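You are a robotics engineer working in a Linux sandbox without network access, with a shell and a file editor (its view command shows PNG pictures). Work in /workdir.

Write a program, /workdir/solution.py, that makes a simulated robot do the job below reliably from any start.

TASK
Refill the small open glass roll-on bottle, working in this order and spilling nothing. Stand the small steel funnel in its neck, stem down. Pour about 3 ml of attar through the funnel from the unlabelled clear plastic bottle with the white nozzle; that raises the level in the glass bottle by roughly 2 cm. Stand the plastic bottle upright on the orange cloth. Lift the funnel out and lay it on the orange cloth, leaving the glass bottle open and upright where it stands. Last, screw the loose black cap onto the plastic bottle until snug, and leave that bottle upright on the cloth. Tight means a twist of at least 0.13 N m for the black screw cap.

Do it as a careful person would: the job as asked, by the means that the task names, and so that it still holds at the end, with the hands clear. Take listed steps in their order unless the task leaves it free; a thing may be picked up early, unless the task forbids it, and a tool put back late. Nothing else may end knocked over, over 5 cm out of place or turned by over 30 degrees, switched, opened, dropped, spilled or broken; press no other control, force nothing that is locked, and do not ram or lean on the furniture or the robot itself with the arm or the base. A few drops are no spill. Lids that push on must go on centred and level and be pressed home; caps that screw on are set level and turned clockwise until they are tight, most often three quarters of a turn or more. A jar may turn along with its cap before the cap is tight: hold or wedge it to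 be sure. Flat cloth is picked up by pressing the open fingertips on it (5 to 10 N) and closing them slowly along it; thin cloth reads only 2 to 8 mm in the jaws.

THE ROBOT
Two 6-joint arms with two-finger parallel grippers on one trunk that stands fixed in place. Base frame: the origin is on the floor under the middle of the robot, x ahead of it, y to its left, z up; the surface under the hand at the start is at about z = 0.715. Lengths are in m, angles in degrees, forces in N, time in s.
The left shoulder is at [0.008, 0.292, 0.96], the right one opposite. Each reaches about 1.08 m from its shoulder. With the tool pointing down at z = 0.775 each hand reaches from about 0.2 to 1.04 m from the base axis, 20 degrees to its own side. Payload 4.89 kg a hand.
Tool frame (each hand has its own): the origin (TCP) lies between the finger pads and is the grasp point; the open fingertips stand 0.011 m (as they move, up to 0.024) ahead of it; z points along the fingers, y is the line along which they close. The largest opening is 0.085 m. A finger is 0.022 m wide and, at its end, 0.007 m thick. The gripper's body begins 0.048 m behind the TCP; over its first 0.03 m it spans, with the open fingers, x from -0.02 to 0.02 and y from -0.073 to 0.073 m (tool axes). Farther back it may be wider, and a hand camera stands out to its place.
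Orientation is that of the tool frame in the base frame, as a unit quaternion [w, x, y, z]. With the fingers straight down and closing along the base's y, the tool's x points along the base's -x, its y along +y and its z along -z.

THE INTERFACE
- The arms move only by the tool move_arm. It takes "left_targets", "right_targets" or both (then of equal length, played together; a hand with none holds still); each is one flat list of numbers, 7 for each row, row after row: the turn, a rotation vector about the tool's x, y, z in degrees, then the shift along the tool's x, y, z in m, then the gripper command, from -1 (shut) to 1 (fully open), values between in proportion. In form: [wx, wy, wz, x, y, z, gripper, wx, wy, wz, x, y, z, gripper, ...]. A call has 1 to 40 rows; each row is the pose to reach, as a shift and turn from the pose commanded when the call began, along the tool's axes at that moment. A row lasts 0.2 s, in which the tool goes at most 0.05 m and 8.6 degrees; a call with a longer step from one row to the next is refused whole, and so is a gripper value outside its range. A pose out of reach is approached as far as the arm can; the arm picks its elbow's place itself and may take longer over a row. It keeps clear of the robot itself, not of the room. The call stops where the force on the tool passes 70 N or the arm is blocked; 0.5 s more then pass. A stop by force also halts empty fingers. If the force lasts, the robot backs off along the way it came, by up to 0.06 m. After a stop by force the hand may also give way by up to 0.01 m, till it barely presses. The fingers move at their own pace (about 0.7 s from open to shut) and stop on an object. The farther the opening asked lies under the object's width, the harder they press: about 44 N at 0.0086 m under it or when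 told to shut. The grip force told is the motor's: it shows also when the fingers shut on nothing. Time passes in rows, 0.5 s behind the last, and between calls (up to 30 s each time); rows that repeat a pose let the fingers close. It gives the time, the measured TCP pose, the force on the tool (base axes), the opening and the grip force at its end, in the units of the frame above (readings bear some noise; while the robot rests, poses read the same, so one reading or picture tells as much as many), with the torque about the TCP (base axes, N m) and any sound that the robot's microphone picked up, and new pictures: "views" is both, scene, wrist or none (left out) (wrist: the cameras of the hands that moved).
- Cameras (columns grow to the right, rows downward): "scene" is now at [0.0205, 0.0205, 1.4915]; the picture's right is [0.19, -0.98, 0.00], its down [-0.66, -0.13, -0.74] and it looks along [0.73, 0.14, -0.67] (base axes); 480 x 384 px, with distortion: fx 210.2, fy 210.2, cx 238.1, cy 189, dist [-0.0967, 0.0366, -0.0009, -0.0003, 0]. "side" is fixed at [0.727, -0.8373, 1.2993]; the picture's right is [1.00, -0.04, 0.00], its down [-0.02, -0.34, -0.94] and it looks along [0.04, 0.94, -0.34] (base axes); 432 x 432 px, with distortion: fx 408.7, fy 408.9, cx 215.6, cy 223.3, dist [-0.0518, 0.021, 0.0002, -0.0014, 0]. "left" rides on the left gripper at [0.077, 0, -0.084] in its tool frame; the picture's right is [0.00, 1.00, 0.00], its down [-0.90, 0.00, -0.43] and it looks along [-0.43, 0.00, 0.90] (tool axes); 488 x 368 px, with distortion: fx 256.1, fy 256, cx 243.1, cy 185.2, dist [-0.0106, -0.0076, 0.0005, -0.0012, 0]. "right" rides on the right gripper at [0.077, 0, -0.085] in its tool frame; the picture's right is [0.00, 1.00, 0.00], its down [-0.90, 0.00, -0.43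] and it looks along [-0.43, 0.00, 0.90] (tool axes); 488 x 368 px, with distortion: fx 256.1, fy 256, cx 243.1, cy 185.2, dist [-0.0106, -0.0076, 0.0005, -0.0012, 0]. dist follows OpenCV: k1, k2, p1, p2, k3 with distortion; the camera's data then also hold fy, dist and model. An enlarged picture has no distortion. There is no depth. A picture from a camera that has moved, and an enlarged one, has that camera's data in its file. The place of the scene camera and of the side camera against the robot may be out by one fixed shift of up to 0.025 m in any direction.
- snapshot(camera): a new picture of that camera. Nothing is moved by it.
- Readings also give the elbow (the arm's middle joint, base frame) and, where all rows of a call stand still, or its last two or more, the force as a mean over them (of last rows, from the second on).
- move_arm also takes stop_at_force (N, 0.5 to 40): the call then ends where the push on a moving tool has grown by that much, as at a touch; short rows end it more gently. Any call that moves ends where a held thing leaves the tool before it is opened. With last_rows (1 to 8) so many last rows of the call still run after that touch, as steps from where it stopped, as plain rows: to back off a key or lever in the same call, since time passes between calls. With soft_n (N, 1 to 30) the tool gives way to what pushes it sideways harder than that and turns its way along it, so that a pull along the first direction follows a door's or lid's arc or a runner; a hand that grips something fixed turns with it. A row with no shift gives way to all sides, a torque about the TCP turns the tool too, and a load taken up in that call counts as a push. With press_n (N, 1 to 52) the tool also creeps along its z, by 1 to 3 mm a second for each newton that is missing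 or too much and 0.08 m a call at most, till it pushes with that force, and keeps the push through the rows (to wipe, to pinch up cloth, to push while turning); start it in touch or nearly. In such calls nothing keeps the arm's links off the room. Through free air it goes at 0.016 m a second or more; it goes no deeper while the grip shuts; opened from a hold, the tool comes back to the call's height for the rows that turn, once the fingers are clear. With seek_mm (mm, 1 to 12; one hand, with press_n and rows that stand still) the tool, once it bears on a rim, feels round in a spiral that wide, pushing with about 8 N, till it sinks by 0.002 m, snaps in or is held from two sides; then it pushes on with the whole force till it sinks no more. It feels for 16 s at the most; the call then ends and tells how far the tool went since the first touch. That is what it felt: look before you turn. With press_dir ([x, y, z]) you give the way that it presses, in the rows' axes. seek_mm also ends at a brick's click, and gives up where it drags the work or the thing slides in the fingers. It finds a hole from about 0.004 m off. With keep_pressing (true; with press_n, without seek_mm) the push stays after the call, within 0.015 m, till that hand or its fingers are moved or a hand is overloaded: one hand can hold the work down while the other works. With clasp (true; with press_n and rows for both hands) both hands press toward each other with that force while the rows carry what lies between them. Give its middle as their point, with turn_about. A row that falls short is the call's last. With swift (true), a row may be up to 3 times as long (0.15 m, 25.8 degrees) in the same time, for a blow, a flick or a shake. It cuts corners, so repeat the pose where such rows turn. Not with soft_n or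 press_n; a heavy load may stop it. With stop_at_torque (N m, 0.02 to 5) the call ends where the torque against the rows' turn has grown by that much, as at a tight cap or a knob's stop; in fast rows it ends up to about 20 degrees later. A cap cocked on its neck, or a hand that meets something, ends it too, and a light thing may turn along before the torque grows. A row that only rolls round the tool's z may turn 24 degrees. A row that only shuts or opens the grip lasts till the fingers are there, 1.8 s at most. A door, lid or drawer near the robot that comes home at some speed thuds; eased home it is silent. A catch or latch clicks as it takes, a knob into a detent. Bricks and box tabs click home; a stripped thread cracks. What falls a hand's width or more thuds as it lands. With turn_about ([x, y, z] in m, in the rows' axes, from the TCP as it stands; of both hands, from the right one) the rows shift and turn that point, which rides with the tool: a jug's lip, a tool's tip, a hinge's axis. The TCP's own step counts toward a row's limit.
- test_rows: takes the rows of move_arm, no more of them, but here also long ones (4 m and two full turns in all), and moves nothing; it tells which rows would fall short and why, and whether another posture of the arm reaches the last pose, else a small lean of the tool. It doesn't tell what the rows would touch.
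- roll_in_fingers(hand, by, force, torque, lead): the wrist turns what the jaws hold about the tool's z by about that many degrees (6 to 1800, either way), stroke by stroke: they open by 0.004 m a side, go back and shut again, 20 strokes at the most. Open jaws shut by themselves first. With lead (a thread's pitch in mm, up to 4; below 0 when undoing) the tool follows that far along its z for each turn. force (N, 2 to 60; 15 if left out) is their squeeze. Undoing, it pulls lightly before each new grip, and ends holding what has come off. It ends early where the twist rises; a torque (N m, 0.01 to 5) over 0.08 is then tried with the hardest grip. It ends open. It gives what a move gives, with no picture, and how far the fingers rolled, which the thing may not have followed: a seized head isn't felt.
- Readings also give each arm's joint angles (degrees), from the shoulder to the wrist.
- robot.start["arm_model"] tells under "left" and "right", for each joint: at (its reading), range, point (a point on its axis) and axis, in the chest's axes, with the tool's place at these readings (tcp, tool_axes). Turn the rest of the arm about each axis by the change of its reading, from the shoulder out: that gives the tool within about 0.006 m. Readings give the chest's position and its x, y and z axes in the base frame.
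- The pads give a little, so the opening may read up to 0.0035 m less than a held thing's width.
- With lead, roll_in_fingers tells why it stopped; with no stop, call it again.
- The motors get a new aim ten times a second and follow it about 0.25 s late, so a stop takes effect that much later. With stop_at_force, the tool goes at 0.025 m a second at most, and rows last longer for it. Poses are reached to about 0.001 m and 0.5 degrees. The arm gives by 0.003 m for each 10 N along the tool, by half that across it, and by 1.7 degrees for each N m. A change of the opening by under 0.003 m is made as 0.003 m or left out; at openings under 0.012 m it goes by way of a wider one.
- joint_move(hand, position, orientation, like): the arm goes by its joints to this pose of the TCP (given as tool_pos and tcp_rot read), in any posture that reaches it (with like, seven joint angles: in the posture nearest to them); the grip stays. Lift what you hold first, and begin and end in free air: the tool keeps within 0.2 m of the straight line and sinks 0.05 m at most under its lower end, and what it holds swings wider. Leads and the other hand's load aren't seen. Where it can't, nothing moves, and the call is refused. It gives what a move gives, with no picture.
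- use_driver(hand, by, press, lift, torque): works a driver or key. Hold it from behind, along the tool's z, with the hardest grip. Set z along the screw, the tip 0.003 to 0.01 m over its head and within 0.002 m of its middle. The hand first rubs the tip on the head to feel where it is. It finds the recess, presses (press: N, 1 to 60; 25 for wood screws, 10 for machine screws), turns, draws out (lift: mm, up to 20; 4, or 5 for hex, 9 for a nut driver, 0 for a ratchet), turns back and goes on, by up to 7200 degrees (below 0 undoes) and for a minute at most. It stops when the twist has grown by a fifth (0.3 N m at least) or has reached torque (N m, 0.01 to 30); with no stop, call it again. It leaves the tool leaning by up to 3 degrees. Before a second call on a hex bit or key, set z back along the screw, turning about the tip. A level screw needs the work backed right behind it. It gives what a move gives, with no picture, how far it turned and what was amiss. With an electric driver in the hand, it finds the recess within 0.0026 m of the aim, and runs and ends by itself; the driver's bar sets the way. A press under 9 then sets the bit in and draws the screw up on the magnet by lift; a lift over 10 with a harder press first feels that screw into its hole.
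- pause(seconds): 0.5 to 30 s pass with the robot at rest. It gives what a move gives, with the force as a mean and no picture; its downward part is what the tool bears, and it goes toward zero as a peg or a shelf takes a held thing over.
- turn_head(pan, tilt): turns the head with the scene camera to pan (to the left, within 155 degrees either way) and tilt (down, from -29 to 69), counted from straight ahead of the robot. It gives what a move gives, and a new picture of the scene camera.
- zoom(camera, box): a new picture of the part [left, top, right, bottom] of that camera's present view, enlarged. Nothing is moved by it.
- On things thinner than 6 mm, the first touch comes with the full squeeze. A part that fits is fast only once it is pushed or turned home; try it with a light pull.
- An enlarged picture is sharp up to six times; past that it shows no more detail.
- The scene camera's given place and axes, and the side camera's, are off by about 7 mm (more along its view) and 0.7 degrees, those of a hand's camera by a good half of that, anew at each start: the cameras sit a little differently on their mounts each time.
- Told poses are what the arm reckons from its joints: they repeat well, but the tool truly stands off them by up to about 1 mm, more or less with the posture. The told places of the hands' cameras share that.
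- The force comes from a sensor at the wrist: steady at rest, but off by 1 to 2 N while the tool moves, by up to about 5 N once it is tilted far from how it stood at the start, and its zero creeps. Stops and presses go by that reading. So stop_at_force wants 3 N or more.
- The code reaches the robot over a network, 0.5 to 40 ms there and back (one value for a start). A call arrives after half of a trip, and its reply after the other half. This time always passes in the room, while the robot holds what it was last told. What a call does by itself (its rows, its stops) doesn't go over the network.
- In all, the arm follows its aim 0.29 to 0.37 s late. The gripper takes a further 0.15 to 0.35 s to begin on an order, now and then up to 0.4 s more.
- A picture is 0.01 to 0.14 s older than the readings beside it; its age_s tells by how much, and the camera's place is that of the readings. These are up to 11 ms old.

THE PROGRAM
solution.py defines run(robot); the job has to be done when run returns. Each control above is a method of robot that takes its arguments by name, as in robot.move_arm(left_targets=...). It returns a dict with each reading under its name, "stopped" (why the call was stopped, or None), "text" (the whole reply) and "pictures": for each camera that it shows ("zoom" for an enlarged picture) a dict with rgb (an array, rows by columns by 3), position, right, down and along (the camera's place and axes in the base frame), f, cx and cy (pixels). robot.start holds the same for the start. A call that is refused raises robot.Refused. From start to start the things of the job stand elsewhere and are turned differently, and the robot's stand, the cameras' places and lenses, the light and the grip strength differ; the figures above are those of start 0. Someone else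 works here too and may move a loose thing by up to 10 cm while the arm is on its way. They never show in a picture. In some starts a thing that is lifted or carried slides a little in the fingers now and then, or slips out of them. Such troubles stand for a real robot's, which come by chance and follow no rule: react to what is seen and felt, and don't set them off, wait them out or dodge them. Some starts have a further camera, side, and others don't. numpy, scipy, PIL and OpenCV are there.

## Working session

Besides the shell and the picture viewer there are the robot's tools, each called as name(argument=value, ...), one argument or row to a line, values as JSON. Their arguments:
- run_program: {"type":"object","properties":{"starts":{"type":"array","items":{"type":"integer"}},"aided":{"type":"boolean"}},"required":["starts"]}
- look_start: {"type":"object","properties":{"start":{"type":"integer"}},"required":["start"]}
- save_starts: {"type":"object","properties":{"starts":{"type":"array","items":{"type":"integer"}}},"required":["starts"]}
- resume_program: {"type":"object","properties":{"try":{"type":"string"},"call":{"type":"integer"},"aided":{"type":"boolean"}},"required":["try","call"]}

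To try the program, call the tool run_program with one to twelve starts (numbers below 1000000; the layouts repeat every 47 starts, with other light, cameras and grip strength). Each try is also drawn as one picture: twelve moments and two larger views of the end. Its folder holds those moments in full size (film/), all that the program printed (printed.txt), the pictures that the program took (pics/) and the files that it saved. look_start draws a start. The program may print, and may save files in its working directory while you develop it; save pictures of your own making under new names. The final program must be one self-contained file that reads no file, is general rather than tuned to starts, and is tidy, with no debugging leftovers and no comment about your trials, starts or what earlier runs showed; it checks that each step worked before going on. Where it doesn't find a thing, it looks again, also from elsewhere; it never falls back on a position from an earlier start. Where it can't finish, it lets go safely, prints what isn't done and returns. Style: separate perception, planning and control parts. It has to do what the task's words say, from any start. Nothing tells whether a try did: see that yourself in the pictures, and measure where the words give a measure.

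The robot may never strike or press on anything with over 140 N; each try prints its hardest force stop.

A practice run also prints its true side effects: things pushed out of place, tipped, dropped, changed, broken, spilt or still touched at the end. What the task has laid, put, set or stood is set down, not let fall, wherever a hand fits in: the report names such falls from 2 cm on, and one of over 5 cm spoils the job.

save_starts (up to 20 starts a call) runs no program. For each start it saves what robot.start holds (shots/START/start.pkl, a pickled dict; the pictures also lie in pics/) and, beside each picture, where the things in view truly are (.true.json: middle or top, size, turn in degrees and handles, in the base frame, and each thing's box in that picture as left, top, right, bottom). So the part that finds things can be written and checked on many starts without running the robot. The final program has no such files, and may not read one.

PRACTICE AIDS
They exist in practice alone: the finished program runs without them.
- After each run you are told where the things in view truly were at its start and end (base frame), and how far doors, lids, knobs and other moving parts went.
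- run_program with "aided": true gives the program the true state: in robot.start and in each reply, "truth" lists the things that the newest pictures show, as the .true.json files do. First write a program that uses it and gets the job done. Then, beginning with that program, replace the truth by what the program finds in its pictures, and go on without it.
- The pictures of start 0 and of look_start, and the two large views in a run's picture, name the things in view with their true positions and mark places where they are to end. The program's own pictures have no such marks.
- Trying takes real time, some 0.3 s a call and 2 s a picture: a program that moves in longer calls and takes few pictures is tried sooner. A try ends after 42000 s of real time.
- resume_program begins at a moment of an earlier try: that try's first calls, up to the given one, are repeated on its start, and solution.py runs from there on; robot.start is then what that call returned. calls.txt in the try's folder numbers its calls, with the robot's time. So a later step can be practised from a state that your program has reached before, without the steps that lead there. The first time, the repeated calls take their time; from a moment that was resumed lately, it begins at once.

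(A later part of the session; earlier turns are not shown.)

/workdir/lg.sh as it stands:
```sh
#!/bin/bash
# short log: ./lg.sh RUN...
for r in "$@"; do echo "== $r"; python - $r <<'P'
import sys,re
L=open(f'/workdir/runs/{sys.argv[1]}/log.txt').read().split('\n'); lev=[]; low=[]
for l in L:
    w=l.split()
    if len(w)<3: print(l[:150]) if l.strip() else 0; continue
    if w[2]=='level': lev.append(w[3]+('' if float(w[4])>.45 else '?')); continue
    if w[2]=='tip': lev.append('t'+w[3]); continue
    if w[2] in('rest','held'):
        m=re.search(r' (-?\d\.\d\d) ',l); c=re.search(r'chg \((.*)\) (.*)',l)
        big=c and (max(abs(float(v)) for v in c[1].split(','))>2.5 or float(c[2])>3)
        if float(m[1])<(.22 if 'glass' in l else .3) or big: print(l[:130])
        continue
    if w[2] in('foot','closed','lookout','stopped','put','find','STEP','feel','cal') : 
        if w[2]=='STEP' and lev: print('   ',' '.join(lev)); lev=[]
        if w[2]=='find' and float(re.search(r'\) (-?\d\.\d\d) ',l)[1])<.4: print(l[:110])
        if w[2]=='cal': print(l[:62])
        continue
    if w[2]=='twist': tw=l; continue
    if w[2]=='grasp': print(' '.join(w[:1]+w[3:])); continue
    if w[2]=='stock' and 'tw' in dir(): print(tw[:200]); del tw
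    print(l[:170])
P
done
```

```bash
cd /workdir; ./lg.sh 027_start* 2>&1 | head -300
```

```text
== 027_start*
Traceback (most recent call last):
  File "<stdin>", line 2, in <module>
FileNotFoundError: [Errno 2] No such file or directory: '/workdir/runs/027_start*/log.txt'
```

```bash
cd /workdir; cat build.sh inject.sh lg.sh; wc -l src/*.py; ls; cat parts/inject.py
```

```text
#!/bin/bash
# ./build.sh = dev build (logging wrapper); ./build.sh final = the real thing; ./build.sh resume RUN CALL [script.py]
cd /workdir; cat src/*.py > solution.py; [ "$1" = final ] || cat parts/devwrap.py >> solution.py
if [ "$1" = resume ]; then
python - "$2" "$3" >> solution.py <<'P'
import pickle,sys,base64
S=pickle.load(open(f'runs/{sys.argv[1]}/states.pkl','rb'))[int(sys.argv[2])]
print('import base64\nRESUME = pickle.loads(base64.b64decode(%r))'%base64.b64encode(pickle.dumps(S)))
P
[ -n "$4" ] && cat "$4" >> solution.py
fi
python -c "import solution" && wc -l solution.py
#!/bin/bash
# ./inject.sh "{start: fault, ...}"
cd /workdir; ./build.sh >/dev/null; python - "$1" >> solution.py <<'P'
import pickle,sys
print('FAULTS =',{tuple(pickle.load(open(f'shots/{s}/start.pkl','rb'))['left_tool_pos']):f for s,f in eval(sys.argv[1]).items()})
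P
cat parts/inject.py >> solution.py; python -c "import solution; print(solution.FAULTS)"
#!/bin/bash
# short log: ./lg.sh RUN...
for r in "$@"; do echo "== $r"; python - $r <<'P'
import sys,re
L=open(f'/workdir/runs/{sys.argv[1]}/log.txt').read().split('\n'); lev=[]; low=[]
for l in L:
    w=l.split()
    if len(w)<3: print(l[:150]) if l.strip() else 0; continue
    if w[2]=='level': lev.append(w[3]+('' if float(w[4])>.45 else '?')); continue
    if w[2]=='tip': lev.append('t'+w[3]); continue
    if w[2] in('rest','held'):
        m=re.search(r' (-?\d\.\d\d) ',l); c=re.search(r'chg \((.*)\) (.*)',l)
        big=c and (max(abs(float(v)) for v in c[1].split(','))>2.5 or float(c[2])>3)
        if float(m[1])<(.22 if 'glass' in l else .3) or big: print(l[:130])
        continue
    if w[2] in('foot','closed','lookout','stopped','put','find','STEP','feel','cal') : 
        if w[2]=='STEP' and lev: print('   ',' '.join(lev)); lev=[]
        if w[2]=='find' and float(re.search(r'\) (-?\d\.\d\d) ',l)[1])<.4: print(l[:110])
        if w[2]=='cal': print(l[:62])
        continue
    if w[2]=='twist': tw=l; continue
    if w[2]=='grasp': print(' '.join(w[:1]+w[3:])); continue
    if w[2]=='stock' and 'tw' in dir(): print(tw[:200]); del tw
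    print(l[:170])
P
done
  145 src/a_geometry.py
  186 src/b1_views.py
  328 src/b2_shapes.py
  171 src/c1_kinematics.py
  277 src/c2_planner.py
  117 src/d_control.py
  329 src/e_bench.py
  288 src/f_job.py
 1841 total
bak
build.sh
cal.pkl
collect.py
e1.py
e2.py
e3.py
e4.py
e5.py
e6.py
e7.py
e8.py
e9.py
ed.py
fits.py
full.py
inhand.py
inject.sh
lev.py
lev2.py
lg.sh
mont.py
moves.py
neck.py
off.py
parts
pics
rect.py
rectify.py
refit.py
replay.py
runs
sheet.py
shots
show.py
solution.py
src
start0
summ.py
t.py
t1.py
t10.py
t2.py
t3.py
t4.py
t5.py
t6.py
t6a.txt
t6b.txt
t7.py
t8.py
t9.py
tune.py
v
x1.py

# fault injection (development only): FAULTS maps a start's left tool position to a fault name
FAULT = [None]
def once(name):
    if FAULT[0] == name:
        FAULT[0] = None; log('INJECT', name); return True
def mislead(j, shape):
    p = j.things[shape]; m = j.planner.middle
    for az in range(0, 360, 20):
        q = p.shifted(0.06 * heading(az + 40))
        if np.all(np.abs(q.p - m)[:2] < (0.1, 0.17)) and all(norm(flat(q.p - o.p)) > 0.065 for s, o in j.things.items() if s is not shape): return j.note(shape, q)
def drop(j, hand):
    a = j.rig.asked[hand]; j.rig.grip(hand, a + 0.02); j.rig.grip(hand, a)
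hook(Job, '__init__', after=lambda _, j, r: FAULT.__setitem__(0, FAULTS.get(tuple(r.start['left_tool_pos']))))
hook(Job, 'seat_funnel', before=lambda j: (once('funnel moved') and mislead(j, FUNNEL), once('plastic moved early') and mislead(j, PLASTIC)))
hook(Job, 'pour', before=lambda j: once('plastic moved') and mislead(j, PLASTIC))
hook(Job, 'screw_cap', before=lambda j: once('cap moved') and mislead(j, CAP))
def taken(hand, j, grip, move):
    if grip.shape is FUNNEL and once('glass moved'): mislead(j, GLASS)
    if grip.shape is CAP and once('plastic moved late'): mislead(j, PLASTIC)
    if grip.shape is FUNNEL and once('funnel drop'): drop(j, hand)
    if grip.shape is CAP and once('cap drop'): drop(j, hand)
    if grip.shape is PLASTIC and once('plastic drop'): drop(j, hand)
hook(Bench, 'take', after=taken)
def boom(name):
    if once(name): raise Trouble('injected')
hook(Job, 'read_level', after=lambda _, j, h: j.level > 0.016 and boom('pour break'))
hook(Rig, 'twist', after=lambda *a: len(TW) > 12 and boom('screw break'))
hook(Bench, 'grasp', before=lambda j, g, m: g is STEADYING_GRIP and once('cap drop high') and drop(j, other(m.limb.hand)))
```

```bash
cd /workdir; ./lg.sh $(cd runs; ls -d 027_*) 2>&1 | cut -c1-170
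```

```text
== 027_start10
30 39s cal (787.4,-127.0,845.9) (1039.6,259.4,845.9) 1187 (-1.
30 39s stock caperr(-0.2,0.4,0.5) t0.1/0 plaerr(0.3,0.3,2.2) t0.7/1 glaerr(0.2,-0.1,1.4) t0.0/0 funerr(0.2,0.1,1.4) t0.8/0 litter 9
30 funnel r az14 p45 r0 m32
33 76s  rest glass bottle r 0.21 err(-0.7,-0.4,0.9) t0.0/0
58 112s INJECT plastic moved
59 plastic bottle lF az0 p80 r180 m16
64 137s  rest plastic bottle l 0.10 err(-56.6,-0.6,3.0) t0.7/1
64 137s TROUBLE the plastic bottle is not where it was
81 160s  rest plastic bottle rrr 0.03 err(-59.1,2.3,2.8) t0.8/1
81 160s stock caperr(-0.2,0.5,0.4) t0.1/0 glaerr(0.3,-0.2,2.3) t0.0/0 funerr(1.5,0.2,0.2) t1.3/2 plaerr(0.1,0.2,2.1) t0.5/1 litter 16
82 plastic bottle lF az-15 p80 r180 m19
    9.8 t60 t78 9.8 t84 9.6 t90 9.8 t96 9.8 t102 9.8 t108 13.8? 13.8? t108 18.8 t108 23.8 t108 27.0 t108 28.8
176 funnel l az-14 p44 r0 m23
197 cap l az0 p15 r0 m17
214 plastic bottle rF az37 p88 r180 m9
320 572s   twist own 2 3 5 2 3 4 4 5 5 6 8 16 17 18 16 18 22 21 22 24 26 26 26 27 | holder -4 -2 0 0 -2 0 -1 -1 -4 -1 -1 8 13 14 8 15 14 17 17 12 23 20 16 22
340 609s stock caperr(0.5,-0.4,-0.1) t0.3/0 plaerr(1.1,-0.8,0.8) t0.2/0 glaerr(0.2,0.1,1.3) t0.0/0 funerr(0.5,0.2,0.8) t67.8/67 litter 12
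== 027_start12
30 42s cal (848.7,-138.7,845.8) (1084.0,247.7,845.8) 1208 (-4.
30 42s stock caperr(-0.9,-0.5,0.5) t0.1/0 plaerr(-0.3,-0.1,1.5) t0.1/0 glaerr(-0.5,-0.1,1.2) t0.0/0 funerr(-1.2,0.0,1.4) t1.2/1 litter 9
31 funnel l az-29 p46 r0 m32
44 100s INJECT glass moved
48 111s  rest glass bottle lr 0.03 err(-8.8,-57.6,1.7) t0.0/0
48 111s TROUBLE the glass bottle is not where it was
63 142s  rest glass bottle rrr 0.11 err(6.5,-59.2,1.2) t0.0/0
63 142s stock caperr(-0.4,-0.3,0.1) t0.1/0 plaerr(0.3,0.0,1.3) t0.1/0 glaerr(-0.1,-0.2,1.1) t0.0/0 litter 20
79 plastic bottle lF az-29 p80 r180 m15
    10.0 t60 t78 10.0 t84 10.0 t90 9.8 t96 10.0 t102 10.0 t108 13.4? 13.4? t108 17.6? 17.6? t108 22.0 t108 26.2 t108 28.2 t108 29.6
183 375s RESTAND plastic bottle
184 plastic bottle r az10 p45 r0 m49
204 funnel l az-60 p44 r180 m23
217 452s  held funnel l 0.62 err(1.7,1.9,0.6) t0.6/2 chg (0.6,-2.8,-0.0) 1.6
220 467s  held funnel l 0.64 err(0.8,-0.9,0.6) t67.8/68 chg (-2.0,2.7,0.4) 1.4
225 cap l az-29 p35 r0 m16
241 plastic bottle rF az47 p87 r180 m9
429 806s   twist own 0 3 6 3 8 10 9 21 20 15 14 20 25 27 29 | holder 2 0 10 8 4 7 10 13 12 12 17 17 21 23 22
449 845s stock caperr(-0.8,-0.5,0.2) t0.3/0 plaerr(-0.5,-0.9,1.2) t0.2/0 glaerr(-0.1,-0.4,1.7) t0.0/0 funerr(0.6,0.5,0.2) t68.7/67 litter 10
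== 027_start14
30 38s cal (742.1,-236.2,845.1) (993.9,166.6,845.1) 1031 (0.8,
30 38s stock caperr(-1.2,0.1,-0.4) t0.1/0 plaerr(-1.0,-0.3,0.7) t0.0/0 glaerr(-1.0,-0.5,0.4) t0.0/0 funerr(-0.8,-0.5,0.6) t1.5/0 litter 11
30 funnel r az16 p45 r0 m32
43 86s INJECT funnel drop
46 93s SLID small steel funnel (51.5,67.4,34.7) tilt 0 open 0.0344
49 100s  rest glass bottle lr 0.21 err(-1.1,-1.0,0.8) t0.0/0
49 100s TROUBLE the funnel is not in the fingers
65 129s stock caperr(-0.8,0.6,-0.7) t0.1/0 plaerr(-0.5,0.2,0.3) t0.1/0 glaerr(-0.6,-0.1,0.2) t0.0/0 funerr(-0.8,-0.2,0.0) t1.0/0 litter 14
65 funnel l az-14 p44 r0 m32
68 146s  rest glass bottle l 0.21 err(-1.4,-0.5,0.2) t0.0/0
95 plastic bottle lF az-14 p79 r180 m17
    9.8 t60 t78 9.8 t84 9.8 t90 9.8 t96 9.8 t102 9.8 t108 12.4 t108 15.6 t108 18.8 t108 22.0 t108 24.6 t111 28.0 t111 29.6
202 funnel r az17 p44 r0 m28
221 cap r az44 p24 r0 m17
240 plastic bottle lF az-50 p87 r180 m11
357 653s   twist own 10 23 20 22 25 22 23 24 | holder 16 28 24 24 27 27 28 28
377 689s stock caperr(-1.3,-0.7,-0.1) t0.3/0 plaerr(-1.2,-0.6,1.1) t0.2/0 glaerr(-0.9,-1.0,0.9) t0.0/0 funerr(-0.6,-1.1,0.1) t66.7/67 litter 10
== 027_start17
30 40s cal (793.0,-230.9,845.0) (1044.8,155.5,845.0) 1135 (-0.
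30 40s stock caperr(-0.4,-0.4,-0.4) t0.1/0 plaerr(-0.1,-0.9,0.6) t0.0/0 glaerr(-0.3,-1.1,0.5) t0.0/0 funerr(0.9,-1.8,-0.6) t0.9/0 litter 9
30 funnel r az14 p44 r0 m32
60 plastic bottle lF az-30 p80 r180 m16
    9.8 t60 t78 10.6 t81 10.6 t87 10.6 t93 10.0 t96 10.6 t99 10.6 t105 10.6 t111 12.8 t111 18.8 t111 24.2 t111 27.4 t111 29.2
168 funnel r az15 p45 r0 m27
189 cap r az74 p25 r180 m18
206 393s INJECT cap drop
209 400s SLID black screw cap (-83.8,55.5,62.4) tilt 0 open 0.0172
209 plastic bottle lF az-47 p88 r180 m12
224 416s TROUBLE the cap is not in the fingers
242 451s stock plaerr(-0.3,-0.8,0.6) t0.1/0 glaerr(-0.4,-1.1,0.4) t0.0/0 funerr(0.9,-0.6,-0.1) t70.2/67 caperr(-0.6,-0.7,-0.3) t0.1/0 litter 10
242 cap r az74 p25 r180 m18
259 plastic bottle lF az-47 p88 r180 m12
405 735s   twist own 10 13 11 13 16 14 18 16 18 17 19 20 19 22 22 25 25 | holder 6 10 14 18 25 20 19 23 26 29 20 28 28 26 28 29 30
425 773s stock caperr(-0.4,-0.1,-0.5) t0.1/0 plaerr(-0.2,0.1,0.4) t0.3/0 glaerr(-0.2,-1.0,0.2) t0.0/0 funerr(1.0,-0.5,0.2) t71.5/67 litter 10
== 027_start20
30 39s cal (792.1,-134.6,844.4) (1044.2,268.6,844.4) 1188 (-4.
30 39s stock caperr(-0.9,0.1,-0.9) t0.0/0 plaerr(-0.4,0.8,0.1) t0.1/0 glaerr(-0.5,0.5,-0.3) t0.0/0 funerr(-0.5,0.3,-0.7) t0.2/0 litter 9
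30 funnel r az30 p54 r0 m29
56 108s  held funnel lr 0.28 err(-0.5,0.5,-0.0) t0.4/0 chg (-0.3,-0.7,0.5) 0.6
61 plastic bottle lF az0 p80 r180 m16
138 244s INJECT pour break
138 244s TROUBLE injected
154 278s stock caperr(-0.8,-0.3,-1.0) t0.1/0 glaerr(-1.1,0.1,0.3) t0.1/0 funerr(0.2,0.1,-0.5) t3.1/2 litter 10
    9.6 t60 t78 9.6 t84 9.6 t90 9.6 t96 9.6 t102 9.6 t108 8.4? 8.4? t111 14.4? 14.6? t111 19.8
    20.0 t60 t78 20.0 t84 20.0 t90 20.0 t96 20.0 t102 20.0 t108 21.2 t111 24.4 t111 27.4 t111 29.2
227 funnel r az15 p45 r0 m27
248 cap l az-89 p15 r0 m18
264 plastic bottle rF az27 p87 r180 m10
377 672s   twist own 8 6 6 4 5 5 7 5 5 7 8 12 10 15 16 17 19 20 21 20 23 23 24 23 27 28 24 25 | holder 5 1 5 -1 -1 -2 -8 -4 -5 -5 -3 -2 0 3 7 5 5 12 12 10 15 13 12 17 15 
398 711s stock caperr(-0.2,1.3,-1.4) t0.4/0 plaerr(0.2,1.6,-0.4) t0.6/0 glaerr(-0.3,1.0,0.0) t0.0/0 funerr(0.5,1.1,-1.4) t67.7/67 litter 12
== 027_start22
30 39s cal (790.3,-129.3,846.1) (1042.1,257.0,846.1) 1198 (0.5
30 39s stock caperr(-0.9,0.9,0.7) t0.1/0 plaerr(-0.7,0.5,1.6) t0.0/0 glaerr(-0.3,0.4,1.3) t0.0/0 funerr(0.3,0.5,0.5) t0.8/0 litter 10
30 funnel r az15 p45 r0 m32
59 plastic bottle lF az-29 p80 r180 m12
    9.6 t60 t78 9.6 t84 9.6 t90 9.6 t96 9.6 t102 9.6 t108 13.2? 13.2? t108 17.4 t108 22.0 t108 26.0 t108 28.2
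155 funnel r az15 p45 r0 m26
176 cap l az-29 p5 r0 m20
194 plastic bottle rF az32 p87 r180 m10
228 445s INJECT screw break
228 445s TROUBLE injected
228 445s   twist own 0 1 2 2 2 1 | holder -5 -1 -4 0 0
247 482s stock caperr(-0.5,0.7,1.0) t0.3/0 plaerr(-0.8,0.6,2.0) t0.1/0 glaerr(0.6,0.7,1.3) t0.0/0 funerr(0.2,0.9,0.8) t67.4/67 litter 23
248 plastic bottle rF az47 p88 r180 m12
261 cap l az-27 p15 r0 m26
331 622s   twist own 3 2 6 2 6 14 15 18 17 17 20 21 23 21 25 24 24 28 25 26 | holder 1 0 1 -12 -1 0 2 5 7 6 9 18 14 12 18 24 16 21 23 21
351 660s stock caperr(-0.2,1.1,0.4) t0.4/0 plaerr(-0.6,1.0,2.0) t0.3/0 glaerr(0.4,0.8,1.6) t0.1/0 funerr(0.0,1.0,0.8) t67.4/67 litter 20
== 027_start23
30 40s cal (796.0,-220.1,845.4) (1031.4,149.5,845.4) 751 (-1.1
30 40s stock caperr(-1.0,0.4,0.2) t0.0/0 plaerr(-0.5,-0.1,0.9) t0.0/0 glaerr(-0.3,-0.1,0.6) t0.0/0 funerr(-0.6,0.0,0.8) t0.6/0 litter 8
30 funnel r az29 p45 r0 m31
59 plastic bottle lF az-29 p80 r180 m16
76 151s  held plastic bottle l 0.20 err(1.4,0.8,0.1) t0.1/0 chg (-0.4,-0.8,1.3) 0.2
91 179s  held plastic bottle l 0.28 err(0.4,-0.0,-0.2) t69.7/70 chg (-0.7,0.8,1.7) 0.5
97 187s  held plastic bottle l 0.26 err(1.0,0.2,-0.1) t70.2/70 chg (0.1,-0.2,0.1) 0.1
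    9.8 t60 t78 9.8 t84 9.8 t90 9.8 t96 9.8 t102 9.8 t108 7.8? 7.8? t111 15.2 t111 18.4 t111 22.4 t111 26.8 t111 28.4
163 funnel r az14 p43 r0 m27
182 cap r az89 p35 r0 m18
201 381s INJECT plastic moved late
202 plastic bottle lF az-50 p88 r180 m11
205 391s  rest plastic bottle l 0.08 err(33.0,31.7,0.5) t0.1/0
205 391s TROUBLE the plastic bottle is not where it was
222 425s  rest plastic bottle lll -0.00 err(52.3,28.6,0.3) t0.1/0
222 425s stock glaerr(0.1,-0.2,0.4) t0.0/0 funerr(0.6,-0.5,-0.8) t66.5/67 plaerr(-0.6,0.1,0.5) t0.1/0 litter 53
222 425s TROUBLE the right hand has no clear route
236 451s stock plaerr(-0.4,0.3,0.8) t0.1/0 glaerr(0.2,-0.2,0.5) t0.0/0 funerr(0.5,-0.4,-0.1) t65.5/67 litter 49
237 plastic bottle lF az-44 p88 r180 m9
254 491s  held cap lr 0.45 err(-0.5,1.9,-0.3) t3.3/5 chg (-1.1,-0.2,-0.1) 3.4
373 685s   twist own 5 7 6 8 8 14 16 13 17 21 22 17 19 21 21 23 | holder 10 24 28 24 34 32 31 32 33 34 34 42 36 37 43 41
393 722s stock caperr(-0.7,0.2,-0.8) t0.4/0 plaerr(-0.8,0.7,0.4) t0.2/0 glaerr(-0.7,-0.2,0.4) t0.1/0 funerr(-0.2,0.1,-0.1) t67.2/67 litter 11
== 027_start7
30 40s cal (743.7,-181.3,846.4) (995.8,205.1,846.4) 1087 (1.8,
30 40s stock caperr(-1.0,-0.8,1.0) t0.0/0 plaerr(-0.6,-0.2,2.0) t0.0/0 glaerr(-0.8,-0.3,1.7) t0.0/0 funerr(-0.0,-0.7,1.0) t0.9/0 litter 10
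30 40s INJECT funnel moved
30 funnel r az14 p45 r0 m32
33 77s  rest funnel r 0.14 err(46.0,54.5,1.7) t1.3/0
33 77s TROUBLE the funnel is not where it was
48 100s  rest funnel lll 0.10 err(23.5,54.7,0.7) t1.0/0
48 100s stock caperr(-0.8,-1.1,0.8) t0.1/0 plaerr(-0.4,-0.5,1.7) t0.0/0 glaerr(-0.6,-0.6,1.5) t0.0/0 funerr(-0.0,-1.3,0.7) t0.5/0 litter 14
49 funnel r az14 p45 r0 m32
78 plastic bottle lF az-15 p80 r180 m16
171 324s SLID plain plastic bottle (-4.5,0.2,-2.0) tilt 2 open 0.0432
    9.6 t60 t78 9.6 t84 9.6 t90 9.6 t96 9.6 t102 9.4 t108 12.0 t108 14.8 t111 20.0 t111 24.8 t111 27.6 t111 29.6
173 341s SLID plain plastic bottle (-3.1,-0.1,-0.8) tilt 4 open 0.0432
174 341s  held plastic bottle l 0.38 err(-0.1,-0.7,1.8) t4.5/4 chg (-6.0,1.0,-0.3) 4.5
180 funnel r az14 p44 r0 m27
200 cap r az14 p15 r0 m23
216 plastic bottle lF az-10 p88 r180 m12
322 605s   twist own 2 2 2 0 2 3 2 2 2 1 6 7 9 10 12 12 15 16 17 18 21 21 22 21 24 23 21 | holder 5 8 5 10 12 4 1 4 10 9 14 17 22 19 20 22 24 27 30 24 27 30 28 29 30 31 2
342 644s stock caperr(-0.9,-0.1,0.9) t0.6/0 plaerr(-0.9,0.0,2.1) t0.3/0 glaerr(-1.4,-0.4,2.3) t0.1/0 funerr(-1.0,-0.4,2.0) t67.9/67 litter 26
```

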